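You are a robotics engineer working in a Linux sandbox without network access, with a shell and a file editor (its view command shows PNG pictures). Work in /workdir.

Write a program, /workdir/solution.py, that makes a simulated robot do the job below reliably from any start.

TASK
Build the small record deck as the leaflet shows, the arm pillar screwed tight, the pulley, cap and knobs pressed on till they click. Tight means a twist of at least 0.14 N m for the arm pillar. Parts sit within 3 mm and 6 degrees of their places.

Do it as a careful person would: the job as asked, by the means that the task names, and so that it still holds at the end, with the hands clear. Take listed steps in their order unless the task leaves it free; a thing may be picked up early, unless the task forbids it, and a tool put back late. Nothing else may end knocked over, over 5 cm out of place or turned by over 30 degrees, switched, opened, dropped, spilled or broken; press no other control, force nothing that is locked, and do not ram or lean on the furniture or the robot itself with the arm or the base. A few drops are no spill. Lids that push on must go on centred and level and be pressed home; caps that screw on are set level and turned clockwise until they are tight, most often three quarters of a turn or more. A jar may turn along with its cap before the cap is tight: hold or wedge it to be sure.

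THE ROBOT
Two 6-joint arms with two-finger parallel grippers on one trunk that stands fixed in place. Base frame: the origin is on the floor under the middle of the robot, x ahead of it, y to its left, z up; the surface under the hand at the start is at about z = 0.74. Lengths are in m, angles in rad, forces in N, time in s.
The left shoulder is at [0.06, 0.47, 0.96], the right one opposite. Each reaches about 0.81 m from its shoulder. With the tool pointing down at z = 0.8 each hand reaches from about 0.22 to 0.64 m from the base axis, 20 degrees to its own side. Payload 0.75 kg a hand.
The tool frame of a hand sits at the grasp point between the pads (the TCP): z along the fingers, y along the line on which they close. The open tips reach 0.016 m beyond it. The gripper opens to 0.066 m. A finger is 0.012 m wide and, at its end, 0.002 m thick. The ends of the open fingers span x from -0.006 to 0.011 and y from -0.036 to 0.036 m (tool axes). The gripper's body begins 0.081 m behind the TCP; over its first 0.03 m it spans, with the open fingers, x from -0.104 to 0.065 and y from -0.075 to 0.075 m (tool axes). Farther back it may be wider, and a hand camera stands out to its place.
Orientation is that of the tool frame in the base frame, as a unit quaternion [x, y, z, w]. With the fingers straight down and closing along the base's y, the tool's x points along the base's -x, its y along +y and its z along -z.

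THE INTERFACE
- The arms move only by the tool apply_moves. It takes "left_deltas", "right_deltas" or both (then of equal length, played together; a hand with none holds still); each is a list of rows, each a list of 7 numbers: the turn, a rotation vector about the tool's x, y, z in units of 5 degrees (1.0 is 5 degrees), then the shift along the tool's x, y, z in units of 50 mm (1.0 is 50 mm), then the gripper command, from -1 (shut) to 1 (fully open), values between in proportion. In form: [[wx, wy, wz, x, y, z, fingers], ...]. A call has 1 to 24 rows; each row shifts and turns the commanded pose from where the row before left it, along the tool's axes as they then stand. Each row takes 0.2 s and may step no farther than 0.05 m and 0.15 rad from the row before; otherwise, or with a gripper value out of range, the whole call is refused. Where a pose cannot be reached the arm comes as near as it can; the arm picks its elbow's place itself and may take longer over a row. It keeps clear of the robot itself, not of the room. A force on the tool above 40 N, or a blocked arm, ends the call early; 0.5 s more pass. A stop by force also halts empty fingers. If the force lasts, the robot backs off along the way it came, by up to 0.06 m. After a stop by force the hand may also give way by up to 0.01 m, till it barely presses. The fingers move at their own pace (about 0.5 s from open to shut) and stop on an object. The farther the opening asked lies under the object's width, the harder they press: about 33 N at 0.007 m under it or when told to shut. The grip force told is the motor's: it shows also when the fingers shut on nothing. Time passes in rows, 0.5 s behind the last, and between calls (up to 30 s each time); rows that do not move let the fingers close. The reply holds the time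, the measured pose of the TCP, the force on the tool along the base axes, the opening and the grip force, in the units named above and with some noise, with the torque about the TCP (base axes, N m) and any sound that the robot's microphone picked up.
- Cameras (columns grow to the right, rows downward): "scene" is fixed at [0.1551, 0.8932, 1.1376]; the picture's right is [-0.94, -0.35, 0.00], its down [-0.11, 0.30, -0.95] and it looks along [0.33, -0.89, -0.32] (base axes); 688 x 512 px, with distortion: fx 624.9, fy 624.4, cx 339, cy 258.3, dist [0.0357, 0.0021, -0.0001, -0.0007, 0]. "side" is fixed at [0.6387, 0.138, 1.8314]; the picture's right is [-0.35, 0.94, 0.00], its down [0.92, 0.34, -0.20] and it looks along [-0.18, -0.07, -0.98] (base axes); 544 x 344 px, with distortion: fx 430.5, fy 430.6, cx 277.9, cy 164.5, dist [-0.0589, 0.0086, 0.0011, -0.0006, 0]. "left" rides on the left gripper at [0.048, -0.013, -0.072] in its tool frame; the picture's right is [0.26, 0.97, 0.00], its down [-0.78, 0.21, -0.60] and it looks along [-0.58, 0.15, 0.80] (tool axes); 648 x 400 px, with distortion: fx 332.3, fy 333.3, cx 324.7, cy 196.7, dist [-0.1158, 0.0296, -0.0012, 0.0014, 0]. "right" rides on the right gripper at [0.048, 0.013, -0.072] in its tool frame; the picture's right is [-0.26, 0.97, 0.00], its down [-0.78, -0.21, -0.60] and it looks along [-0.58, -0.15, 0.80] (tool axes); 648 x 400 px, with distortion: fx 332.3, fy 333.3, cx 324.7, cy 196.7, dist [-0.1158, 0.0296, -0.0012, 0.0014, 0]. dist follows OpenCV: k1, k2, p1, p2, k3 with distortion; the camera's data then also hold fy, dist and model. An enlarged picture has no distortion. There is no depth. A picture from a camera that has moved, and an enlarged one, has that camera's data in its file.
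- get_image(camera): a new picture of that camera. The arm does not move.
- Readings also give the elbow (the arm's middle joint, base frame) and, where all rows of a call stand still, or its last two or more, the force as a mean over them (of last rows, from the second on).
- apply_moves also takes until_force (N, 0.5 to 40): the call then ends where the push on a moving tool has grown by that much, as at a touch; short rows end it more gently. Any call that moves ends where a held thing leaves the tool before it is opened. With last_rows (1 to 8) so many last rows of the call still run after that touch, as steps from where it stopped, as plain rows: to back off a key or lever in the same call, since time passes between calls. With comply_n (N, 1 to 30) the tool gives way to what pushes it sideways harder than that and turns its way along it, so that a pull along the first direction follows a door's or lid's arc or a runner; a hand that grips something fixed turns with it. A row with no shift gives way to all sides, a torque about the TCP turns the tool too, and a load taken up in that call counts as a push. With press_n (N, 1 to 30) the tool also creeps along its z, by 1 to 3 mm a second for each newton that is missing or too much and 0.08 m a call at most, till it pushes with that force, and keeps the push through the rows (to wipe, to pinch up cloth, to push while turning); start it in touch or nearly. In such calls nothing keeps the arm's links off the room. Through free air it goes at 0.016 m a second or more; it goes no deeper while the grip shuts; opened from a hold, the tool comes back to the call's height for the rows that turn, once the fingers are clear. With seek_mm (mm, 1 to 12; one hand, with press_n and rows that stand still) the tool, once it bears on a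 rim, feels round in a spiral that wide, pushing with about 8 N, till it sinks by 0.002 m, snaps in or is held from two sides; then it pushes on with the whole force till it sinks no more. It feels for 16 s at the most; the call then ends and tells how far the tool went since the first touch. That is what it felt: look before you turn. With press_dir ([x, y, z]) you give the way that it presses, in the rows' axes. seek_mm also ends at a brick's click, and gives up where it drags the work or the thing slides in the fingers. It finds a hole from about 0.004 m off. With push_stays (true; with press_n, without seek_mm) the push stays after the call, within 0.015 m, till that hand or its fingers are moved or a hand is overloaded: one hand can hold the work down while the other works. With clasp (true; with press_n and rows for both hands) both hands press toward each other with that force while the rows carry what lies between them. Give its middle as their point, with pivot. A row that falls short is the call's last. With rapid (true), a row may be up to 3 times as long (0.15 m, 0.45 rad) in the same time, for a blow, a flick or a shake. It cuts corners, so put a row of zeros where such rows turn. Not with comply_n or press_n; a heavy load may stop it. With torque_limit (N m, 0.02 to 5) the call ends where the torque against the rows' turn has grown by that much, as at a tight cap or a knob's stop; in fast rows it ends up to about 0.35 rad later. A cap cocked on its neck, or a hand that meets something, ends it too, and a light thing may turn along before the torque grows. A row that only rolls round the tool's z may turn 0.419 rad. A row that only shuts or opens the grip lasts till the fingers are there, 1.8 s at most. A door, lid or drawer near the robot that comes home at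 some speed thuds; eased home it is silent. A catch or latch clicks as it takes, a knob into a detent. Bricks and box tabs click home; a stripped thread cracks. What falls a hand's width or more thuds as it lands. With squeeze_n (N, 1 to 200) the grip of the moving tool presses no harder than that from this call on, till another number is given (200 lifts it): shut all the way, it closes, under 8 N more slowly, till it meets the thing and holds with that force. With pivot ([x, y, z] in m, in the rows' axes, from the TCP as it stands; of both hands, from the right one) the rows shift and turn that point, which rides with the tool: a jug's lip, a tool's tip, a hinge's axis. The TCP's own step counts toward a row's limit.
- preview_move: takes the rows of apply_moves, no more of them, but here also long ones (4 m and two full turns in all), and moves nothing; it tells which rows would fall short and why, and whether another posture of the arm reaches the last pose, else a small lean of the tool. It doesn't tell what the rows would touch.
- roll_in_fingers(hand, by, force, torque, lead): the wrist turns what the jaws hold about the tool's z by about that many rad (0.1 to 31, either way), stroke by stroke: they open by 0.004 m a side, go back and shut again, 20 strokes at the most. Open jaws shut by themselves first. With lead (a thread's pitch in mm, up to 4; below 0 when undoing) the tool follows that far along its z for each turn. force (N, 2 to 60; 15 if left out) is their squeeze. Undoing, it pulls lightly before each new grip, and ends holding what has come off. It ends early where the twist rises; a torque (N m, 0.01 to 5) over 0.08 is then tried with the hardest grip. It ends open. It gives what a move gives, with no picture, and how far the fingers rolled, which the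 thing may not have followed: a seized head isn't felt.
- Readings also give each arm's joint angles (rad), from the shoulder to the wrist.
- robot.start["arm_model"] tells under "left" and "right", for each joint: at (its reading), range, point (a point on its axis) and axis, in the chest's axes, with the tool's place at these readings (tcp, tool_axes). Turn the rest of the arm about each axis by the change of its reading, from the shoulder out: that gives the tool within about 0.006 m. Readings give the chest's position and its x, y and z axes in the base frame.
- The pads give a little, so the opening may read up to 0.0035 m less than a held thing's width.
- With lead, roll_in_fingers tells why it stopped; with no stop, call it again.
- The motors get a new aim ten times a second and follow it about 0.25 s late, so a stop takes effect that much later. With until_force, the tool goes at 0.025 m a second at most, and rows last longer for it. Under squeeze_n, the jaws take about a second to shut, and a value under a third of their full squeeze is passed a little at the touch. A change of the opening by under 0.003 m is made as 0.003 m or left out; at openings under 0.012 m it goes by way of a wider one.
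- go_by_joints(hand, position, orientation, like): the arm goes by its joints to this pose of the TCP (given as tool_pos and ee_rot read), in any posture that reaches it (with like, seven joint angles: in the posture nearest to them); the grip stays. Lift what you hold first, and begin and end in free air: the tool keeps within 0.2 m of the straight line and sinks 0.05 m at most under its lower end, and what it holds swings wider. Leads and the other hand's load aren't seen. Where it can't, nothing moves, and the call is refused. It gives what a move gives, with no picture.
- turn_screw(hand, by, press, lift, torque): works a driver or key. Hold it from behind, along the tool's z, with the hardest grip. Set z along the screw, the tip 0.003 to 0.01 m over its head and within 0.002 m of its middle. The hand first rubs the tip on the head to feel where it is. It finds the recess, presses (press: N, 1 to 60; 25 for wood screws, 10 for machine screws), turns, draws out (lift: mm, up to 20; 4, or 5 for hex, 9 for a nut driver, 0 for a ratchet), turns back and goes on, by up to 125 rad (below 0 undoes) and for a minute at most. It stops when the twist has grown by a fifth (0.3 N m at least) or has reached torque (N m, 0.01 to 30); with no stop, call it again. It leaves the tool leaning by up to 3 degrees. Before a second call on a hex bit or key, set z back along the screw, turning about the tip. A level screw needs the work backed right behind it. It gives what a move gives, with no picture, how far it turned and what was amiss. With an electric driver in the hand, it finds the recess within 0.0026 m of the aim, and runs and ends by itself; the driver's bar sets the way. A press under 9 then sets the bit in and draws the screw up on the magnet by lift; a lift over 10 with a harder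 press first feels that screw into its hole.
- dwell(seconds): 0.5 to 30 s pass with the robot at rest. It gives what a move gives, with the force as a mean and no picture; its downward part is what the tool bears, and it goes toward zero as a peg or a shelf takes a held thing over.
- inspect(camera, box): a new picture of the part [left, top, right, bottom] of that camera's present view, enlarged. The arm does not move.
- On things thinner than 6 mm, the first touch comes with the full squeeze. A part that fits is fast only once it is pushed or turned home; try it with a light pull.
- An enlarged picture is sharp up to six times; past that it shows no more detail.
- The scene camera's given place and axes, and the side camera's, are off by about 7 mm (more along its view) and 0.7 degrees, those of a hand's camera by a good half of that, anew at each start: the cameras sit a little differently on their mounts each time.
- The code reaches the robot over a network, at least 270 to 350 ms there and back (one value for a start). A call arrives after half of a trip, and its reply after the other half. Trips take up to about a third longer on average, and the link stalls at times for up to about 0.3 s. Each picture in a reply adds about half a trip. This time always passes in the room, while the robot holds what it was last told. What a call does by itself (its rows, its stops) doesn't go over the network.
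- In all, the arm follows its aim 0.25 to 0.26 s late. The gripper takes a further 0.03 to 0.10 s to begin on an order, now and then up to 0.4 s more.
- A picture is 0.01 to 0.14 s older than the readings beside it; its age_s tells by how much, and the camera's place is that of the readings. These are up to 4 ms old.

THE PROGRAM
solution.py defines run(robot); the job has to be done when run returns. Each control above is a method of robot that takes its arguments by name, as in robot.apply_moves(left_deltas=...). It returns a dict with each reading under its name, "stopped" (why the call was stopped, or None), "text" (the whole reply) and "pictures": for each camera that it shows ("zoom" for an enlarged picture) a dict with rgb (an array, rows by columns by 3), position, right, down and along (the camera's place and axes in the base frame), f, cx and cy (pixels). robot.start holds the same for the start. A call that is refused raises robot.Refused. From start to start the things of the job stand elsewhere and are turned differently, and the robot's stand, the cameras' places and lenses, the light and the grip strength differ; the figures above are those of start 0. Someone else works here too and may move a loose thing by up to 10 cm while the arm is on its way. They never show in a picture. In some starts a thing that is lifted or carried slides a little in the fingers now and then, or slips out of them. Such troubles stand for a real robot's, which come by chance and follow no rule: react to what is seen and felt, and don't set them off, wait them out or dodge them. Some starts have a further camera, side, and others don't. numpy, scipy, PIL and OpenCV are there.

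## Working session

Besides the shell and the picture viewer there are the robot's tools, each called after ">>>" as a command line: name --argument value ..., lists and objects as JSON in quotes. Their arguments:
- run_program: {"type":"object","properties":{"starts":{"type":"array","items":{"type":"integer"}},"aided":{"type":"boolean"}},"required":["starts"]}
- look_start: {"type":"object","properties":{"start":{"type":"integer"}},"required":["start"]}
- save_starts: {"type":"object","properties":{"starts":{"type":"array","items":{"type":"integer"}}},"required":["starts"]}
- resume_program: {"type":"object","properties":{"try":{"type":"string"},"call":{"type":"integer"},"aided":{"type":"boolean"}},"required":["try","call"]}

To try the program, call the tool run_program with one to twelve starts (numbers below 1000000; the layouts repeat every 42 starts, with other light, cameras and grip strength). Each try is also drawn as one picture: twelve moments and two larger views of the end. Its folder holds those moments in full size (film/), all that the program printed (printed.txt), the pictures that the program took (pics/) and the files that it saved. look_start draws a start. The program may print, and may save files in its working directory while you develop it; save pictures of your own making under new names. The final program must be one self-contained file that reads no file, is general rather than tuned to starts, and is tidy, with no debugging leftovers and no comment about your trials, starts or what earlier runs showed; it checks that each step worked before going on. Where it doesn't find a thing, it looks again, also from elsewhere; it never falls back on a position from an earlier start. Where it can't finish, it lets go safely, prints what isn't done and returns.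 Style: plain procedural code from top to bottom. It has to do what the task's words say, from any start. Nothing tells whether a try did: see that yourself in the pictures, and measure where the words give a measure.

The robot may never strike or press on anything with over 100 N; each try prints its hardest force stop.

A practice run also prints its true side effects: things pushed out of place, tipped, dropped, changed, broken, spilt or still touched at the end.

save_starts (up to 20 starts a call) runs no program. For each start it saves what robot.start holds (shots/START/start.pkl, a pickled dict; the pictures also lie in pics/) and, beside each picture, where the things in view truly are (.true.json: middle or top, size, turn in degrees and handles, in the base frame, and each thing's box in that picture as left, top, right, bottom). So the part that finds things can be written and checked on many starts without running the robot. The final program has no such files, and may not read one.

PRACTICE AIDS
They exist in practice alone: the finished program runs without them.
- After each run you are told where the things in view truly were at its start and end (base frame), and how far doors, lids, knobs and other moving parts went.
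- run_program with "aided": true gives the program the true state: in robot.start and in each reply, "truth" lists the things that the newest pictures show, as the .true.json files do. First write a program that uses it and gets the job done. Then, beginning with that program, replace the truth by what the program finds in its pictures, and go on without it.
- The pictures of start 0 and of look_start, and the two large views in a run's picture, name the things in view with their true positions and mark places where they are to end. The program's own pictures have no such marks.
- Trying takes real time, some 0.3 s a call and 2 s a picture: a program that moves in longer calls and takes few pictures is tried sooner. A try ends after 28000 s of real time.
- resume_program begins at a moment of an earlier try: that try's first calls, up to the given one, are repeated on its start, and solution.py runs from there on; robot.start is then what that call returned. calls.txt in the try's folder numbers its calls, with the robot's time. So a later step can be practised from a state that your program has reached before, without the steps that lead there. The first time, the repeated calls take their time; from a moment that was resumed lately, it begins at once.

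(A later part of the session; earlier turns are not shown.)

```bash
cd /workdir && cat src/d_*.py src/e_*.py src/f_*.py
```

```text
# ---------------------------------------------------------------- the arms' geometry and its errors
# Joint vectors are (waist, shoulder, elbow, forearm roll, wrist pitch, wrist roll), signed as the right arm reads them.

SHOULDERS = {"left": np.array([0.06, 0.47, 0.96]), "right": np.array([0.06, -0.47, 0.96])}
JOINT_SIGNS = {"left": np.array([-1, 1, 1, -1, 1, -1]), "right": np.ones(6)}
UPPER_ARM, FOREARM, HAND = np.array([0.05955, 0, 0.3]), 0.3, 0.1998
TOOL_AXES = np.array([[0, 0, 1], [0, 1, 0], [-1, 0, 0]])
# Usable ranges: they leave out the stretched elbow and the straight wrist.
JOINT_LOW, JOINT_HIGH = np.array([-1.7, -1.2, 0.45, -2.4, 0.3, -2.9]), np.array([1.7, 1.17, 2.85, 2.4, 1.95, 2.9])

# The calibration holds, for each arm, six joint offsets, five joints' give under gravity and a twist of the tool;
# then the plinth's x, y, z and heading. These are the spreads before anything is seen.
ARM_SPREADS = np.r_[0.03, 0.015, 0.015, 0.06, 0.06, 0.08, [0.006] * 5, [1.5 * MM] * 3, [0.3 * DEG] * 3]
PLINTH_SPREADS = np.array([0.03, 0.03, 0.003, 0.2])
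PLINTH_STATE = slice(2 * len(ARM_SPREADS), None)
TABLE_HEIGHT = 0.74

S = SimpleNamespace()  # All that is known of the robot and the job.


class Setback(Exception):
    """Something did not go as intended; the step is tried again."""


def chain(arm, q):
    """The tool's pose, and the joints' axes and points, at these joint angles."""
    waist = rot(EZ * q[0])
    upper = waist @ rot(EY * q[1])
    fore = upper @ rot(EY * (q[2] - np.pi / 2))
    wrist = fore @ rot(EX * q[3]) @ rot(EY * q[4])
    elbow_at = arm.shoulder + upper @ UPPER_ARM
    wrist_at = elbow_at + fore[:, 0] * FOREARM
    tool = frame(wrist_at + wrist[:, 0] * HAND, wrist @ rot(EX * q[5]) @ TOOL_AXES)
    axes = np.array([EZ, waist[:, 1], waist[:, 1], fore[:, 0], wrist[:, 1], wrist[:, 0]])
    return tool, axes, np.array([arm.shoulder] * 2 + [elbow_at] + [wrist_at] * 3)


def joints_for(arm, T):
    """The joint angles for one tool pose or a stack of them; a pose too far away gives a stretched elbow."""
    wrist = T[..., :3, 3] - T[..., :3, 2] * HAND - arm.shoulder
    waist, out = np.arctan2(wrist[..., 1], wrist[..., 0]), np.hypot(wrist[..., 0], wrist[..., 1])
    span, upper = np.hypot(out, wrist[..., 2]), norm(UPPER_ARM)
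    rise = np.arctan2(wrist[..., 2], out) + np.arccos(
        np.clip((upper ** 2 + span ** 2 - FOREARM ** 2) / (2 * upper * span), -1, 1))
    slope = np.arctan2(wrist[..., 2] - upper * np.sin(rise), out - upper * np.cos(rise))
    shoulder = np.arctan2(UPPER_ARM[2], UPPER_ARM[0]) - rise
    along = np.stack([np.cos(waist) * np.cos(slope), np.sin(waist) * np.cos(slope), np.sin(slope)], -1)
    across = np.stack([-np.sin(waist), np.cos(waist), 0 * waist], -1)
    M = np.stack([along, across, np.cross(along, across)], -2) @ T[..., :3, :3] @ TOOL_AXES.T
    return np.stack([waist, shoulder, np.pi / 2 - slope - shoulder, np.arctan2(M[..., 1, 0], -M[..., 2, 0]),
                     np.arccos(np.clip(M[..., 0, 0], -1, 1)), np.arctan2(M[..., 0, 1], M[..., 0, 2])], -1)


def joints_at(arm, T, near):
    """Sharpens coarsely read joint angles with a pose that was read beside them."""
    tool, axes, points = chain(arm, near)
    weights = np.r_[[1 / (0.05 * MM)] * 3, [1 / 0.001] * 3]
    slopes = np.c_[np.cross(axes, tool[:3, 3] - points), axes].T * weights[:, None]
    return near + np.linalg.solve(slopes.T @ slopes + np.eye(6) / 0.001 ** 2,
                                  slopes.T @ (twist_between(tool, T) * weights))


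def gravity_levers(arm, q):
    """The load of gravity on each joint but the waist, as a share of the usual."""
    tool, axes, points = chain(arm, q)
    lever = carry(tool, (-0.015, 0, -0.11)) - points
    return (lever[:, 0] * axes[:, 1] - lever[:, 1] * axes[:, 0])[1:] / (0.4, 0.3, 0.06, 0.06, 0.015)


def joint_errors(arm, q, calibration):
    own = calibration[arm.state]
    return own[:6] + np.r_[0, own[6:11] * gravity_levers(arm, q)]


def tool_error(arm, calibration):
    return nudged(np.eye(4), calibration[arm.state][11:])


def true_tool(arm, q=None, calibration=None):
    """Where the tool really is when the joints read q."""
    q = arm.q if q is None else q
    calibration = S.calibration if calibration is None else calibration
    return chain(arm, q + joint_errors(arm, q, calibration))[0] @ tool_error(arm, calibration)


def reading_for(arm, T):
    """What the joints must read for the tool really to be at T."""
    q = joints_for(arm, T @ inv(tool_error(arm, S.calibration)))
    return q - joint_errors(arm, q - S.calibration[arm.state][:6], S.calibration)


def within_reach(arm, T, margin=0.0):
    q = joints_for(arm, T) - S.calibration[arm.state][:6]
    return ((q > JOINT_LOW + margin) & (q < JOINT_HIGH - margin)).all(-1)


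def plinth_pose(calibration=None):
    x, y, z, turn = (S.calibration if calibration is None else calibration)[PLINTH_STATE]
    return frame((x, y, z), rot(EZ * turn))


# ---------------------------------------------------------------- free space
# The room is a map of heights on a millimetre grid, in three versions with growing margins round the things.

EXACT, TIGHT, ROOMY = 0, 1, 2
MAP_CORNER, MAP_SIZE = np.array([-0.1, -0.9]), (1100, 1800)


def cells(points):
    return np.round((points[..., :2] - MAP_CORNER) / MM).astype(np.int32)


def raise_ground(ground, corners):
    spots = cv2.convexHull(np.ascontiguousarray(cells(corners)[:, ::-1]))[:, 0]
    low, high = np.clip(spots.min(0), 0, None), np.clip(spots.max(0) + 1, 0, None)
    patch = ground[low[1]:high[1], low[0]:high[0]]
    if patch.size:
        np.maximum(patch, cv2.fillConvexPoly(np.zeros_like(patch), spots - low, float(corners[:, 2].max())), out=patch)


def bodies(without=()):
    """The shapes and poses of all that is known to stand on the table."""
    fixed = [] if S.board is None else [(BOARD, S.board), (HOLDERS, S.board), (SHAPES["plinth"], plinth_pose())]
    return fixed + [(part.shape, pose_of(part)) for part in S.parts
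                    if part.pose is not None and not any(part is other for other in without)]


def pose_of(part):
    """A mounted part's pose is kept in the plinth's frame."""
    return plinth_pose() @ part.pose if part.mounted else part.pose


def ground_map(things):
    """Heights of the table, the robot's stand, the leaflet behind the board and the given things."""
    ground = np.full(MAP_SIZE, TABLE_HEIGHT, np.float32)
    raise_ground(ground, np.array([(x, y, 0.85) for x in (-0.1, 0.185) for y in (-0.9, 0.9)]))
    for shoulder in SHOULDERS.values():
        raise_ground(ground, shoulder + np.array([(x, y, 0.04) for x in (-0.1, 0.1) for y in (-0.1, 0.1)]))
    if S.board is None:
        raise_ground(ground, np.array([(x, y, 0.85) for x in (0.2, 0.8) for y in (-0.7, 0.7)]))
    board = frame((0.44, 0, TABLE_HEIGHT + BOARD_THICKNESS), rot(EZ * -np.pi / 2)) if S.board is None else S.board
    for back in np.arange(0, 0.16, 0.008):
        raise_ground(ground, carry(board, [(x, y, 1.8 * back - 0.008) for x in (-0.3, 0.3) for y in (0.195 + back, 0.6)]))
    for shape, T in things:
        for solid in shape.solids:
            raise_ground(ground, carry(T, solid.corners))
    discs = [cv2.getStructuringElement(cv2.MORPH_ELLIPSE, (n, n)) for n in (5, 17)]
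    return np.array([ground, cv2.dilate(ground, discs[0]), cv2.dilate(ground, discs[1]) + 4 * MM])


def fixed_ground():
    """Heights of the table, the board, the tone arm's pedestal, the plinth and the platter on it, drawn in at their edges."""
    ground = np.full(MAP_SIZE, S.board[2, 3] - BOARD_THICKNESS, np.float32)
    raise_ground(ground, carry(S.board, BOARD.corners))
    raise_ground(ground, carry(S.board, HOLDERS.solids[0].corners))
    raise_ground(ground, carry(plinth_pose(), SHAPES["plinth"].solids[0].corners))
    for part in S.parts:
        if part.name == "platter" and part.mounted:
            raise_ground(ground, carry(pose_of(part), part.shape.solids[1].corners))
    return cv2.erode(ground, np.ones((5, 5)))


def height_at(ground, points):
    spots = np.clip(cells(points), 0, np.array(MAP_SIZE) - 1)
    return ground[spots[..., 0], spots[..., 1]]


def skin(shape, spacing):
    """Points on the surfaces of a shape's solids, about `spacing` apart."""
    points = []
    for solid in shape.solids:
        for a, b, c in solid.corners[ConvexHull(solid.corners).simplices]:
            n = int(max(norm(a - b), norm(b - c), norm(c - a)) / spacing * 1.5) + 1
            i, j = np.triu_indices(n + 1)
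            points.append(a + np.outer(j / n, b - a) + np.outer(i / n, c - b))
    points = np.vstack(points)
    points = points[np.argsort(-np.linalg.norm(points - points.mean(0), axis=1))]
    return points[np.unique(np.round(points / spacing), axis=0, return_index=True)[1]]


BODY_SKIN = skin(GRIPPER_BODY, 14 * MM)
FINGER_SKIN = np.r_[[p for p in skin(fingers(0), 3.5 * MM) if p[2] > -12 * MM],
                    [p for p in skin(fingers(0), 9 * MM) if p[2] <= -12 * MM]]


def hand_points(gap):
    """Points on the gripper, and for each the least map that it must clear: the exact one near the finger tips."""
    points = np.r_[FINGER_SKIN + np.outer(np.sign(FINGER_SKIN[:, 1]), EY * gap / 2), BODY_SKIN]
    return points, np.where(points[:, 2] < -25 * MM, TIGHT, EXACT)


def clearance(ground, T, points, maps):
    """The least height of the points over the ground, for one pose or a stack of them."""
    placed = points @ np.swapaxes(T[..., :3, :3], -1, -2) + T[..., None, :3, 3]
    spots = np.clip(cells(placed), 0, np.array(MAP_SIZE) - 1)
    return (placed[..., 2] - ground[maps, spots[..., 0], spots[..., 1]]).min(-1)


# ---------------------------------------------------------------- moving
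# Friction keeps each joint anywhere in a band round its command. An arm's `lag` is how far each joint reads
# above its command while it turns upward; turning downward it reads a band's width higher.

FRICTION_BAND = np.array([6, 44, 14, 4, 7, 6]) * 0.001
USUAL_LAG = np.array([-2.5, 8, -3, -2, -3, -2.5]) * 0.001
LAG_RANGE = np.array([5, 18, 10, 8, 8, 6]) * 0.001
JOINT_STIFFNESS = np.array([140, 265, 227, 75, 140, 25])  # N m for each radian that a joint is held off its command.
FULL_GAP = 0.066
PARKED = np.array([0, -0.45, 1.75, 0, 1.5, 0])


def listen(reply):
    """Counts the parts that are heard to click home, less those that pop off again."""
    sounds = " ".join(line for line in reply.get("text", "").splitlines() if "heard" in line)
    S.clicks += ("snap" in sounds or "click" in sounds) - ("pop" in sounds)
    return reply


def take_reading(reading):
    S.reading = listen(reading)
    for arm in S.arms:
        arm.q = joints_at(arm, read_tool(arm), np.delete(reading[arm.name + "_joint angles"], 2) * JOINT_SIGNS[arm.name])
        arm.gap = reading[arm.name + "_finger_gap"]


def read_tool(arm):
    return frame(S.reading[arm.name + "_tool_pos"], Rotation.from_quat(S.reading[arm.name + "_ee_rot"]).as_matrix())


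def force_on(arm):
    return np.array(S.reading[arm.name + "_ft_force"])


def strain_for(arm, force, point):
    """How far the command must lie beyond the joints for this point of the tool to press with this force."""
    tool, axes, points = chain(arm, arm.q)
    return np.cross(axes, carry(tool, point) - points) @ force / JOINT_STIFFNESS


def guess_command(arm):
    """Infers the command from the readings, after a call that has set it to the measured pose."""
    bearing = strain_for(arm, -EZ * np.clip(force_on(arm)[2] - 3, 0, 8), np.zeros(3))
    arm.aim = arm.q + bearing - arm.lag - FRICTION_BAND * (0.5, 0, 0.5, 0.5, 0.5, 0.5)


def send_rows(arm, rows, **options):
    """Plays these rows; false if the call was cut short."""
    rows = [[float(value) for value in row] + [float(2 * arm.opening / FULL_GAP - 1)] for row in rows]
    take_reading(S.robot.apply_moves(**{arm.name + "_deltas": rows}, **options))
    if S.reading["stopped"] or "out of reach" in S.reading["text"]:
        guess_command(arm)
        return False
    return True


def command(arm, aims):
    """Commands these joint angles, a row each; false if the call was cut short."""
    rows = []
    for aim in aims:
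        step = inv(chain(arm, arm.aim)[0]) @ chain(arm, aim)[0]
        parts = int(max(norm(step[:3, 3]) / 0.045, norm(rotvec(step[:3, :3])) / 0.14)) + 1
        poses = [chain(arm, q)[0] for q in np.linspace(arm.aim, aim, parts + 1)]
        steps = [inv(a) @ b for a, b in zip(poses, poses[1:])]
        rows += [np.r_[rotvec(s[:3, :3]) / (5 * DEG), s[:3, 3] / 0.05] for s in steps]
        arm.aim = aim
    return all(send_rows(arm, rows[first:first + 24]) for first in range(0, len(rows), 24))


def learn_lag(arm, way, gain):
    """Updates the lag of the joints that have just turned this way (1, -1 or 0 for each)."""
    strain = arm.q - arm.aim
    edge = strain - FRICTION_BAND * (way < 0)
    lag = np.clip(arm.lag + gain * (way != 0) * (edge - arm.lag), strain - FRICTION_BAND, strain)
    arm.lag = np.clip(lag, USUAL_LAG - LAG_RANGE, USUAL_LAG + LAG_RANGE)
    arm.aim = arm.aim + lag - arm.lag  # Any more than that means that the command is not where it was thought to be.


def follow(arm, path, free=True):
    """Leads the joints through these readings, taking up the friction band wherever one turns back."""
    start = arm.q
    lag, aims, last = np.clip(start - arm.aim, arm.lag, arm.lag + FRICTION_BAND), [], start
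    way = np.zeros(6)
    for q in path:
        moving = np.abs(q - last) > 0.0004
        way, last = np.where(moving, np.sign(q - last), way), np.where(moving, q, last)
        aims.append(q - np.where(way > 0, arm.lag, np.where(way < 0, arm.lag + FRICTION_BAND, lag)))
    if not command(arm, aims):
        return False
    if free:
        learn_lag(arm, way * (np.abs(path - start).max(0) > 0.002), 0.85)
    return True


def paced(arm, path, stride):
    """The path cut into rows of about this length, with shorter ones at both ends."""
    poses = [chain(arm, q)[0] for q in path]
    steps = [twist_between(a, b) for a, b in zip(poses, poses[1:])]
    run = np.r_[0, np.cumsum([max(norm(s[:3]), 0.25 * norm(s[3:])) + 1e-9 for s in steps])]
    count = int(run[-1] / stride) + 1
    strides = np.r_[0.4, np.ones(count), 0.4, 0.12, 0.04] if run[-1] > 2 * MM else np.ones(1)
    marks = np.cumsum(strides) / strides.sum() * run[-1]
    return np.array([np.interp(marks, run, joint) for joint in np.transpose(path)]).T


def straight_path(arm, T):
    here = true_tool(arm)
    step = twist_between(here, T)
    return [arm.q] + [reading_for(arm, nudged(here, step * share)) for share in np.linspace(0, 1, 9)[1:]]


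def glide(arm, T, stride=0.012, free=True):
    """Takes the tool to T on a straight line; false if the call was cut short."""
    path = np.array(straight_path(arm, T))
    if ((path[-1] < JOINT_LOW - 0.12) | (path[-1] > JOINT_HIGH + 0.06)).any() or np.abs(np.diff(path, axis=0)).max() > 0.5:
        raise Setback("a pose is out of the arm's reach")
    return follow(arm, paced(arm, path, stride), free)


CUBE = np.stack(np.meshgrid(*[np.linspace(-1, 1, 21)] * 3), -1).reshape(-1, 3)


def nudge(arm, point, shift, way, free=True):
    """Shifts a point that rides with the tool by a few millimetres, most exactly across `way`.

    Small turns are followed unevenly, so the command is only shifted: as far as it takes with the joints' friction."""
    tool, axes, points = chain(arm, arm.q)
    per_shift = np.linalg.inv(np.c_[np.cross(axes, tool[:3, 3] - points), axes].T)[:, :3]
    lever, weights = np.cross(axes, carry(tool, point) - points), np.eye(3) - 0.7 * np.outer(way, way)
    best = shift
    for span in (7 * MM, 0.8 * MM):
        tries = best + span * CUBE
        strain = arm.q - arm.aim - tries @ per_shift.T
        turns = np.clip(strain, arm.lag, arm.lag + FRICTION_BAND) - strain
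        pick = ((((turns @ lever - shift) @ weights) ** 2).sum(1) + 0.01 * ((tries - shift) ** 2).sum(1)).argmin()
        best, turn = tries[pick], turns[pick]
    aimed = chain(arm, arm.aim)[0]
    arm.aim = joints_for(arm, shifted(aimed, best))
    if not send_rows(arm, [np.r_[0, 0, 0, best @ aimed[:3, :3] / 0.1]] * 2):
        return False
    if free:
        learn_lag(arm, np.sign(turn) * (np.abs(turn) > 0.0005), 0.5)
    return True


def must(done):
    if not done:
        raise Setback("the arm was stopped")


def miss_of(arm, T, point, way):
    """How far the point lies from where it would with the tool at T: across `way`, and short along it."""
    miss = carry(T, point) - carry(true_tool(arm), point)
    return miss - way * (miss @ way), float(miss @ way)


def close_in(arm, T, point, way, gap, tolerance, slack=3.5 * MM):
    """Creeps along `way` toward the tool pose T till the point is in line with its place, and short of it by the gap
    or up to `slack` more."""
    for _ in range(8):
        across, short = miss_of(arm, T, point, way)
        spare = short - gap
        note('close', None, None, [], np.r_[across, spare] * 1000)
        if norm(across) < tolerance and -1 * MM < spare < slack:
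            return
        if force_on(arm) @ way < -17 and spare > 3 * MM:
            raise Setback("something is in the way")
        step = spare - 0.3 * slack
        must(nudge(arm, point, 0.85 * across + way * np.minimum(step, max(2 * MM, step - 2 * MM)), way))


def lean(arm, force, point):
    """Makes a point of the tool press on what it touches with this force; false if the call was cut short."""
    strain = strain_for(arm, force, point)
    edge = np.clip(strain / 0.01, -1, 1) * (0.5, 1, 1, 0, 0, 0)
    return command(arm, np.linspace(arm.aim, arm.q + strain - arm.lag - FRICTION_BAND * (1 - edge) / 2, 4)[1:])


def set_fingers(arm, opening):
    arm.opening = float(np.clip(opening, 0, FULL_GAP))
    send_rows(arm, np.zeros((2, 6)))


def way_up(arm, q, ground, points):
    """Joint readings that lead straight up from q till these points on the tool are well clear of everything."""
    path, T = [q], true_tool(arm, q)
    while len(path) < 10 and clearance(ground, T, points, ROOMY) < 0.012 and within_reach(arm, shifted(T, EZ * 0.008), -0.05):
        T = shifted(T, EZ * 0.008)
        path.append(reading_for(arm, T))


def travel(arm, goal):
    """Swings the joints to these readings, in an arch high enough to clear everything."""
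    points = hand_points(max(arm.gap, arm.opening))[0]
    if arm.held:
        points = np.r_[points, carry(arm.grasp, arm.held.skin)]
    ground = ground_map(bodies())
    up, down = way_up(arm, arm.q, ground, points), way_up(arm, goal, ground, points)[::-1]
    if norm(true_tool(arm, goal)[:2, 3] - true_tool(arm)[:2, 3]) < 0.004 and np.abs(goal - arm.q).max() < 0.15:
        up, down = up[:1], down[-1:]
    share = np.linspace(0, 1, 61)[:, None]
    arch = np.minimum(1, 7 * np.minimum(share, 1 - share)) * np.array([0, -1, 0, 0, 0, 0])
    across = np.clip(1.2 * share - 0.1, 0, 1)
    best = None
    for height in np.arange(0, 0.65, 0.05):
        path = up[-1] + (across if height else share) * (down[0] - up[-1]) + height * arch
        tools = np.array([true_tool(arm, q) for q in path])
        free = clearance(ground, tools, points, ROOMY)
        ends = [free[end] - 0.004 + 0.5 * np.linalg.norm(tools[:, :3, 3] - tools[end, :3, 3], axis=1) for end in (0, -1)]
        lack = (np.minimum(0.012, np.minimum(*ends)) - free).max()
        if best is None or lack < best[0]:
            best = (lack, path)
        if lack <= 0:
            break
    path = np.r_[paced(arm, up, 0.012)[:-2], paced(arm, np.r_[best[1], down], 0.022 if arm.held else 0.032)]
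    if not follow(arm, path):
        raise Setback("the arm was stopped on its way")


def park(arm):
    if np.abs(arm.q - PARKED).max() > 0.1:
        travel(arm, PARKED)


def go(arm, T):
    """Takes the tool to T through free space, with the other arm out of the way."""
    for other in S.arms:
        if other is not arm:
            park(other)
    travel(arm, reading_for(arm, T))
```

```bash
cd /workdir && cat src/g_*.py src/h_*.py
```

```text
# ---------------------------------------------------------------- looking and calibrating

SIGHT_SLOPE = 27 * DEG  # The middle of what the fingers leave free, as an angle from the tool's axis.
CALIBRATION_VIEWS = ((0.3, 0, 0.6, 0), (0.27, -0.9, 0.5, 0.35), (0.24, -1.7, 0.3, 0.3), (0.22, 0, 0.95, 0),
                     (0.26, 0.9, 0.5, -0.35), (0.24, 1.7, 0.3, -0.3), (0.2, 0, 0.55, 0))
VIEW_SPREADS = np.r_[[0.3 * MM] * 3, [0.12 * DEG] * 3]


def tool_turned(azimuth, tilt, lean=0.0):
    """The tool's axes with the fingers tilted from straight down toward the azimuth and leant sideways."""
    return rot(EZ * azimuth) @ rot(-EY * tilt) @ rot(EX * lean) @ np.diag([-1.0, 1, -1])


def outlook(arm, tool):
    """What the hand's camera would have before it with the tool at this pose."""
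    view = SimpleNamespace(**vars(arm.lens), arm=arm, pan=np.eye(4), carried=[(fingers(arm.gap), np.eye(4))])
    view.carried += [(arm.held.shape, arm.grasp)] if arm.held else []
    place_view(view, tool)
    return view


def shot(arm, points=None):
    """A picture from a hand's camera: its whole view, or an enlarged part round these points."""
    view = outlook(arm, true_tool(arm))
    if points is None:
        picture = listen(S.robot.get_image(camera=arm.name))["pictures"][arm.name]
        arm.q = joints_at(arm, given_camera(picture) @ inv(arm.given_mount), arm.q)
    else:
        pixels, size = project(view, points)[0], np.array(view.rgb.shape[1::-1])
        half = size / 2 * np.clip((np.ptp(pixels, axis=0) / size).max() * 1.1 + 0.03, 0.25, 0.95)
        middle = np.clip((pixels.min(0) + pixels.max(0)) / 2, half, size - half)
        box = [int(value) for value in np.r_[middle - half, middle + half]]
        picture = listen(S.robot.inspect(camera=arm.name, box=box))["pictures"]["zoom"]
        camera = chain(arm, arm.q)[0] @ arm.given_mount
        arm.q = joints_at(arm, frame(picture["position"], camera[:3, :3]) @ inv(arm.given_mount), arm.q)
        view.pan = frame(R=(inv(chain(arm, arm.q)[0] @ arm.given_mount) @ given_camera(picture))[:3, :3])
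    view = SimpleNamespace(**{**vars(view), **vars(make_view(picture)), "q": arm.q})
    place_view(view, true_tool(arm))
    return view


def place_view(view, tool):
    view.tool, view.pose = tool, tool @ view.arm.mount @ view.pan
    view.blockers = [(shape, tool @ T) for shape, T in view.carried]


def facing(view, things):
    """The view with these further things hiding what lies behind them."""
    return SimpleNamespace(**{**vars(view), "blockers": view.blockers + things})


def fit_mount(arm, views):
    """Finds how the camera sits on the hand from its pictures of the open fingers."""
    views = [SimpleNamespace(**{**vars(view), "pose": arm.given_mount, "blockers": []}) for view in views]
    shape, eye = finger_edges(arm.gap), arm.given_mount[:3, 3]
    lever = np.eye(6)
    lever[:3, 3:] = np.cross(eye, np.eye(3))
    prior = lever.T @ stiffness(3 * MM, 0.25 * DEG) @ lever
    fits = [fit_pose(shape, frame(T[:3, 3]), views, prior, np.array([3, 2, 1, 0.7, 0.5, 0.3]) * MM, np.eye(4))
            for view in views for _, T in shift_search(shape, np.eye(4), view, 10 * MM, 0.7 * MM, 2)]
    arm.mount = inv(max(fits, key=lambda fit: fit.score).pose) @ arm.given_mount


def sighting_slopes(arm, q, point):
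    """How a thing at this point, seen from the hand, seems to shift and turn with each term of the calibration."""
    tool, axes, points = chain(arm, q + joint_errors(arm, q, S.calibration))
    joints = np.c_[np.cross(axes, point - points), axes].T
    turns = np.c_[np.cross(tool[:3, :3].T, point - tool[:3, 3]), tool[:3, :3].T].T
    slopes = np.zeros((6, len(S.calibration)))
    slopes[:, arm.state] = np.c_[joints, joints[:, 1:] * gravity_levers(arm, q),
                                 np.r_[tool[:3, :3], np.zeros((3, 3))], turns]
    return slopes


PLINTH_SLOPES = np.c_[np.zeros((6, 2 * len(ARM_SPREADS))), np.eye(6)[:, [0, 1, 2, 5]]]


def view_jitter(view, point):
    """The covariance that play in the joints adds to a pose measured from the hand."""
    lever = np.eye(6)
    lever[:3, 3:] = np.cross(point - view.tool[:3, 3], np.eye(3))
    return lever @ np.diag(VIEW_SPREADS ** 2) @ lever.T


def solve_calibration():
    """Fits the calibration to all sightings of the plinth; odd ones count for little."""
    mean, prior = S.prior[0], np.linalg.inv(S.prior[1])
    for tolerance in (3000, 300, 30, 30):
        information, gradient = prior.copy(), prior @ (mean - S.calibration)
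        for seen in S.sightings:
            miss = twist_between(plinth_pose(), true_tool(seen.arm, seen.q) @ seen.in_hand)
            slopes = PLINTH_SLOPES - sighting_slopes(seen.arm, seen.q, plinth_pose()[:3, 3])
            weighted = slopes.T @ seen.weight / (1 + miss @ seen.weight @ miss / tolerance)
            information, gradient = information + weighted @ slopes, gradient + weighted @ miss
        S.doubt = np.linalg.inv(information)
        S.calibration = S.calibration + S.doubt @ gradient


def loosen_plinth(shift, turn):
    """Allows for the plinth having been moved by about this much since it was last seen."""
    more = np.zeros(len(S.calibration))
    more[PLINTH_STATE] = shift, shift, 0, turn
    S.doubt = (S.doubt + S.doubt.T) / 2 + np.diag(more ** 2)
    S.prior, S.sightings = (S.calibration.copy(), S.doubt), []


def sight_plinth(view, things=(), least=0.42):
    """Fits the plinth in a view, feeds that into the calibration and lays the view where the plinth says it was."""
    shape, expected = SHAPES["plinth"], plinth_pose()
    place_view(view, true_tool(view.arm, view.q))
    slopes, jitter = PLINTH_SLOPES - sighting_slopes(view.arm, view.q, expected[:3, 3]), view_jitter(view, expected[:3, 3])
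    spread, clear = slopes @ S.doubt @ slopes.T + jitter, facing(view, list(things))
    fit = fit_near(shape, expected, clear, spread)
    if S.parts:
        note('plinth', None, fit, [clear], expected)
    if fit.score < least or fit.count < 60:
        return False
    free = fit_pose(shape, fit.pose, [clear], stiffness(10 * MM, 0.1), [0.3 * MM])
    S.sightings = [seen for seen in S.sightings if seen.rgb is not view.rgb] + [SimpleNamespace(
        arm=view.arm, q=view.q, rgb=view.rgb, in_hand=inv(view.tool) @ free.pose,
        weight=np.linalg.inv(np.linalg.inv(free.information) + jitter))]
    solve_calibration()
    place_view(view, plinth_pose() @ inv(fit.pose) @ view.tool)
    return True


def fit_near(shape, expected, view, spread):
    """The best fit of a shape whose pose is known to within this covariance, from several starting poses."""
    spread = (spread + spread.T) / 2
    prior, starts = np.linalg.inv(spread), [expected]
    levers = (shape.corners ** 2).sum(1)
    reach, farthest = np.sqrt(np.trace(spread[:3, :3]) + np.trace(spread[3:, 3:]) * np.array([levers.mean(), levers.max()]) / 2)
    if farthest > 2.5 * MM:
        count = int(min(60, farthest / (0.5 * MM)))
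        variances, axes = np.linalg.eigh(spread[3:, 3:])
        loosest = spread[:, 3:] @ axes[:, 2] / np.sqrt(variances[2])
        draws = np.random.default_rng(0).multivariate_normal(np.zeros(6), spread, count) * 0.7
        draws += np.outer(np.linspace(-2.5, 2.5, count) - draws[:, 3:] @ axes[:, 2] / np.sqrt(variances[2]), loosest)
        found = [hit for draw in draws for hit in shift_search(shape, nudged(expected, draw), view, 2 * reach, min(2 * MM, reach / 4))]
        starts += [T for _, T in sorted(found, key=lambda hit: -hit[0])[:6]]
    widths = np.array([w * MM for w in (4, 2.5, 1.5, 1, 0.7, 0.4, 0.3) if w * MM < 1.5 * reach + 0.5 * MM])
    fits = [fit_pose(shape, T, [view], prior, widths if T is expected else widths[widths < max(1.6 * MM, reach / 4)], expected)
            for T in starts]
    return max(fits, key=lambda fit: fit.score)


def search_plinth(view, tilt):
    """The best fit of the plinth wherever it stands in this view, whose axes may be off by about `tilt`."""
    shape, found = SHAPES["plinth"], []
    height = TABLE_HEIGHT + BOARD_THICKNESS + PLINTH_TOP
    for x in (0.42, 0.48, 0.54):
        for y in (-0.15, -0.05, 0.05):
            for turn in np.arange(0, np.pi, 5 * DEG):
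                found += shift_search(shape, frame((x, y, height), rot(EZ * turn)), view, 0.04, 4 * MM)
    widths, prior = np.array([8, 5, 3, 2, 1.2, 0.8, 0.5]) * MM, stiffness(0.03, (tilt, tilt, 0.1))
    fits = []
    for _, T in sorted(found, key=lambda hit: -hit[0])[:20]:
        for turn in (0, np.pi):
            flat = frame(on_level(view, project(view, T[:3, 3])[0], height)[0], rot(EZ * (heading(T[:3, 0]) + turn)))
            fits.append(fit_pose(shape, flat, [view], prior, widths))
    return max(fits, key=lambda fit: fit.score * min(1, fit.count / 200))


def viewpoint(arm, ground, target, distance, turn, slope, lean=0.0):
    """The free tool pose nearest to one that sees the target from this far, with the line of sight this far
    turned from the arm's own heading and sloped from the vertical."""
    outward, options = heading(target - arm.shoulder), []
    sight = np.array([-np.sin(SIGHT_SLOPE), 0, np.cos(SIGHT_SLOPE)])
    for more_turn in (0, -0.4, 0.4, -0.8, 0.8, -1.3, 1.3):
        for more_slope in np.arange(-0.3, 0.8, 0.1):
            for farther in (0, 0.03, 0.07):
                R = tool_turned(outward + turn + more_turn, slope + more_slope - SIGHT_SLOPE, lean)
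                T = frame(target - R @ (arm.mount[:3, 3] + sight * (distance + farther)), R)
                options.append((abs(more_turn) + 2 * abs(more_slope) + 10 * farther, T))
    poses = np.array([T for _, T in sorted(options, key=lambda option: option[0])])
    poses = poses[within_reach(arm, poses, 0.03)]
    poses = poses[clearance(ground, poses, hand_points(FULL_GAP)[0], ROOMY) > 0.012]
    return poses[0] if len(poses) else None


def look_from(arm, T, points=None):
    arm.opening = arm.opening if arm.held else FULL_GAP
    go(arm, T)
    return shot(arm, points)


def plinth_seen_by(camera):
    """Roughly where the plinth stands, wherever that is, as the scene camera or a hand's camera shows it."""
    for arm in S.arms:
        if arm.name == camera:
            return search_plinth(look_from(arm, viewpoint(arm, ground_map(bodies()), plinth_pose()[:3, 3], 0.38, 0, 0.6)), 0.06).pose
        park(arm)
    return search_plinth(make_view(S.robot.get_image(camera=camera)["pictures"][camera]), 0.012).pose


def start_up(robot):
    S.robot, S.reading, S.board, S.parts, S.arms = robot, robot.start, None, [], []
    S.random, S.clicks, S.plinth_sure = np.random.default_rng(0), 0, False
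    for n, name in enumerate(("left", "right")):
        arm = SimpleNamespace(name=name, shoulder=SHOULDERS[name], held=None, grasp=None, mishaps=0, opening=FULL_GAP,
                              state=slice(n * len(ARM_SPREADS), (n + 1) * len(ARM_SPREADS)))
        arm.lens = make_view(robot.start["pictures"][name])
        arm.given_mount = arm.mount = inv(read_tool(arm)) @ arm.lens.pose
        S.arms.append(arm)
    take_reading(robot.start)
    for arm in S.arms:
        arm.lag, arm.aim = USUAL_LAG.copy(), arm.q - USUAL_LAG - FRICTION_BAND / 2


def calibrate(camera):
    """Finds the plinth with this camera and then, from many views of it, how far each arm's readings are off."""
    height = TABLE_HEIGHT + BOARD_THICKNESS + PLINTH_TOP
    S.board, S.calibration = None, np.r_[np.zeros(2 * len(ARM_SPREADS)), 0.48, 0, height, 0]
    S.doubt = np.diag(np.r_[ARM_SPREADS, ARM_SPREADS, PLINTH_SPREADS] ** 2)
    coarse = plinth_seen_by(camera)
    S.calibration[PLINTH_STATE] = *coarse[:2, 3], height, heading(coarse[:3, 0])
    loosen_plinth(0, 0)
    views = []
    for arm in S.arms[::-1]:
        poses = [viewpoint(arm, ground_map(bodies()), plinth_pose()[:3, 3], *way) for way in CALIBRATION_VIEWS]
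        own = [look_from(arm, T) for T in poses if T is not None]
        fit_mount(arm, own)
        views += own
        for view in own:
            sight_plinth(view)
    scores = [sum(fit_pose(SHAPES["plinth"], plinth_pose() @ turn, [view], stiffness(1 * MM, 0.005), [1 * MM, 0.5 * MM]).score
                  for view in views) for turn in (np.eye(4), END_FOR_END)]
    if scores[1] > scores[0]:
        for state in (S.calibration, S.prior[0]):
            state[-1] += np.pi
        S.sightings = []
    seen_by = [view.arm.name for view in views if sight_plinth(view)]
    note('calibrated', None, None, [], (scores, len(seen_by)))
    if min(seen_by.count(arm.name) for arm in S.arms) < 3:
        raise Setback("the plinth cannot be found")
    return views


def fit_board(views, starts):
    views = [facing(view, [(SHAPES["plinth"], plinth_pose())]) for view in views]
    prior, widths = stiffness((0.05, 0.05, 0.002), (0.001, 0.001, 0.03)), np.array([16, 10, 6, 3, 1.5, 0.8]) * MM
    best = max((fit_pose(BOARD, T, views, prior, widths, spacing=12) for T in starts), key=lambda fit: fit.score).pose
    S.board = frame(best[:3, 3], rot(EZ * heading(best[:3, 0])))


def shown(view, points):
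    pixels, depth = project(view, points)
    seen = in_picture(view, pixels) & (depth > 0.02)
    seen[seen] = unblocked(view, points[seen])
    return seen


def survey(points, earlier=()):
    """Takes pictures till, with the earlier ones, they show each of these points from near and from several sides."""
    ground, things, options = ground_map(bodies()), bodies()[2:], []

    def covered(view):
        pixels = project(view, points)[0]
        return shown(facing(view, things), points) & in_picture(view, pixels, 30) & (
            np.linalg.norm(points - view.pose[:3, 3], axis=1) < 0.34)

    for target in points[np.unique(np.round(points[:, :2] / 0.09), axis=0, return_index=True)[1]]:
        for arm in S.arms:
            for turn in (-0.8, 0, 0.8) if norm((target - arm.shoulder)[:2]) < 0.72 else ():
                T = viewpoint(arm, ground, target, 0.23, turn + S.random.uniform(-0.2, 0.2), 0.4)
                options += [] if T is None else [(arm, T, covered(outlook(arm, T)))]
    counts, chosen = sum((covered(view) for view in earlier), np.zeros(len(points))), []
    while options:
        gains = [(0.3 ** counts)[seen & (counts < 3)].sum() for _, _, seen in options]
        if max(gains) < min(3.0, 0.03 * len(points)):
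            break
        chosen.append(options.pop(int(np.argmax(gains))))
        counts += chosen[-1][2]
    views = []
    for arm in sorted(S.arms, key=lambda arm: -np.abs(arm.q - PARKED).max()):
        poses = [T for own, T, _ in chosen if own is arm]
        while poses:
            nearest = np.argmin([np.abs((reading_for(arm, T) - arm.q) * (4, 3, 3, 1, 1, 1)).max() for T in poses])
            views.append(look_from(arm, poses.pop(nearest)))
            sight_plinth(views[-1], things[1:])
    return views


def table_points(margin=0.06):
    """Points a little above the ground, on the board and this far beyond its ends."""
    x, y = np.meshgrid(*[np.arange(-half, half + MM, 0.02) for half in (0.39 + margin, 0.17 + margin / 3)])
    points = carry(S.board, np.c_[x.ravel(), y.ravel(), 0 * x.ravel()])
    points[:, 2] = height_at(fixed_ground(), points) + 8 * MM
    return points


def look_round(camera):
    """Calibrates the arms, finds the board and returns views of all that lies round it."""
    views = calibrate(camera)
    under = shifted(frame(plinth_pose()[:3, 3], rot(EZ * -np.pi / 2)), -EZ * PLINTH_TOP)
    fit_board(views, [shifted(under, (x, y, 0)) for x in (-0.06, -0.02, 0.02, 0.06) for y in (-0.06, -0.02, 0.02, 0.06)])
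    views += survey(table_points(), views)
    fit_board(views, [S.board])
    return views


# ---------------------------------------------------------------- the parts, their places and the ways to hold them
# A grip is (middle, closing axis, width) in the part's frame. A grasp is a tool pose in that frame. A stance is a way
# in which the part can lie on level ground.

UPRIGHT, INVERTED, LYING, SIDEWAYS = np.eye(3), rot(EX * np.pi), rot(EX * np.pi / 2), rot(EY * np.pi / 2)
GRASP_TILTS = np.array([0, 10, 18, 25, 32, 38, 42, 45, 48, 54, 65, 78, 90]) * DEG
PAD_POINTS = np.array([(3, 0, 4), (3.3, 0, 8), (3.6, 0, 11)]) * MM
FINGER_ROOM = 12 * MM
PEDESTAL = cylinder(20, -12, 0, "green")  # The tone arm waits on a stand as wide as its hub; the fingers must stay above it.


def grasps_of(solids, grips):
    grasps = []
    tilts = np.unique(wrap(np.r_[GRASP_TILTS, -GRASP_TILTS, np.pi - GRASP_TILTS, np.pi + GRASP_TILTS]).round(6))
    for middle, closing, width in grips:
        points = hand_points(width * MM + FINGER_ROOM / 2)[0]
        first = -EY if abs(closing[2]) > 0.5 else -EZ
        for tilt in tilts if closing[2] == 0 else [0]:
            along = rot(closing * tilt) @ first
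            R = np.c_[np.cross(closing, along), closing, along]
            for shallow, pad in enumerate(PAD_POINTS):
                T = frame(np.array(middle) * MM - R @ pad, R)
                if not hidden(solids, carry(T, points), T[:3, 3] - 5 * along, -0.7 * MM).any():
                    grasps.append((T, width * MM, 0.06 * shallow ** 1.5))
    poses, widths, costs = (np.array(column) for column in zip(*grasps))
    return SimpleNamespace(poses=poses, widths=widths, costs=costs)


def make_part(name, label, colour, seat, depth, grips, stances, turns=36, two_faced=False, base=None, way=-EZ, mouth=(0, 0, 0),
              fastening=None):
    """`seat` is the part's final pose in the frame of its base (a part's name, or else the plinth). It gets there by
    sliding `depth` millimetres along `way`, `mouth` first. It looks the same after any of `turns` equal turns."""
    shape = SHAPES[name]
    middle = (shape.corners.min(0) + shape.corners.max(0)) / 2
    symmetries = [frame(R=rot(EZ * 2 * np.pi * n / turns)) for n in range(turns)]
    if two_faced:
        symmetries += [T @ frame(2 * middle, INVERTED) for T in symmetries]
    grasps = grasps_of(shape.solids + (PEDESTAL.solids if name == "arm" else []), grips)
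    return SimpleNamespace(
        name=name, label=label, colour=colour, core=max(shape.solids, key=lambda solid: np.ptp(solid.corners, axis=0).prod()),
        shape=shape, middle=middle, skin=skin(shape, (8 if name == "platter" else 5) * MM), seat=seat, depth=depth * MM,
        radius=np.linalg.norm(shape.corners - middle, axis=1).max(), grasps=grasps, stances=stances,
        symmetries=np.array(symmetries), round=turns > 4, two_faced=two_faced, base=base, way=way, mouth=np.array(mouth) * MM,
        fastening=fastening, stands=name not in ("spindle", "rest"), level=way[2] == 0,
        pose=None, mounted=False, fastened=False, done=False, last_seen=None, not_at=[], places=None, move=None,
        mishaps=np.zeros((2, len(grasps.poses))), clicks=0, efforts=0, doubts=0)


def seat_at(place, height=0, R=None):
    return frame((np.array(place) + EZ * height) * MM, R)


def round_grips(height, width, length):
    return [((0, 0, height), EY, width)] + [((0, 0, length / 2), way, length) for way in (EZ, -EZ)]


def both_ways(middle, closing, width):
    return [(middle, closing, width), (middle, -closing, width)]


def list_parts():
    """The parts in the leaflet's order."""
    any_way = (UPRIGHT, INVERTED, LYING)
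    box_ways = (UPRIGHT, SIDEWAYS, SIDEWAYS.T, INVERTED, LYING, LYING.T)
    hub_grips = [grip for turn in (-40, -20, 0, 20, 40) for grip in both_ways((0, 0, 11), rot(EZ * turn * DEG) @ EX, 22)]
    return [
        make_part("pulley", "motor pulley", "brass", seat_at(MOTOR_SHAFT, 1.5), 9.5, round_grips(9, 14, 15), any_way,
                  fastening="click"),
        make_part("idler", "idler wheel", "red", seat_at(IDLER_POST, 3.2), 13, round_grips(7.5, 40, 12), (UPRIGHT, LYING),
                  two_faced=True),
        make_part("spindle", "spindle", "metal", seat_at(BEARING, -22), 22, [((0, 0, 34), EY, 28)], (LYING, UPRIGHT)),
        make_part("platter", "platter", "cork", seat_at(BEARING, 4), 26, [((0, 0, 30), EY, 37)], (UPRIGHT,), mouth=(0, 0, 16)),
        make_part("rest", "arm rest", "cream", seat_at(SOCKET, -13), 13, [((0, 0, 31), EX, 18), ((0, 0, 31), EY, 12)],
                  (LYING, SIDEWAYS, UPRIGHT), turns=2),
        make_part("pillar", "arm pillar", "black", seat_at(STUD, 0.2), 13.8, [((0, 0, 14), EY, 26)], (UPRIGHT, LYING),
                  fastening="screw"),
        make_part("arm", "tone arm", "metal", seat_at(STUD, 24.2), 25, hub_grips, (UPRIGHT,), turns=1),
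        make_part("cap", "pivot cap", "orange", seat_at((0, 0, 16)), 9, round_grips(8, 19, 14), any_way, base="arm",
                  fastening="click"),
        make_part("headshell", "headshell", "black", seat_at((0, -115.5, -6)), 13, both_ways((0, -3, 14), EX, 16), box_ways,
                  turns=1, base="arm", way=EY, mouth=(0, 15, 14)),
        make_part("counterweight", "counterweight", "metal", seat_at((0, 25.5, 8), R=LYING.T), 23.5,
                  [((0, 0, 0), EY, 24), ((0, 0, 0), EZ, 18)], (LYING, UPRIGHT), two_faced=True, base="arm", way=-EY,
                  mouth=(0, 0, -9)),
        make_part("weight", "record weight", "brass", seat_at((0, 0, 34)), 10, round_grips(9, 40, 16), any_way, base="platter"),
        *[make_part("knob", label, "cream", seat_at(shaft, 2), 10, round_grips(9, 22, 16), any_way, fastening="click")
          for label, shaft in zip(("speed knob", "volume knob"), KNOB_SHAFTS)]]


def part_named(name):
    return next(part for part in S.parts if part.name == name)


def base_pose(part):
    return plinth_pose() if part.base is None else pose_of(part_named(part.base))


def run_in(part):
    """The straight move that takes the part from clear of its seat into it."""
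    return base_pose(part)[:3, :3] @ part.way * (part.depth + 0.008)


def resting(part, R, place):
    """The part's pose when it lies turned like this with its middle over a place on the ground."""
    return frame(place - np.r_[(R @ part.middle)[:2], (part.shape.corners @ R[2]).min()], R)


def headings(part, stance, count):
    """The stance turned about the vertical, as far as that makes a difference."""
    return [stance] if part.round and abs(stance[2, 2]) > 0.9 else [
        rot(EZ * 2 * np.pi * n / count) @ stance for n in range(count)]
```

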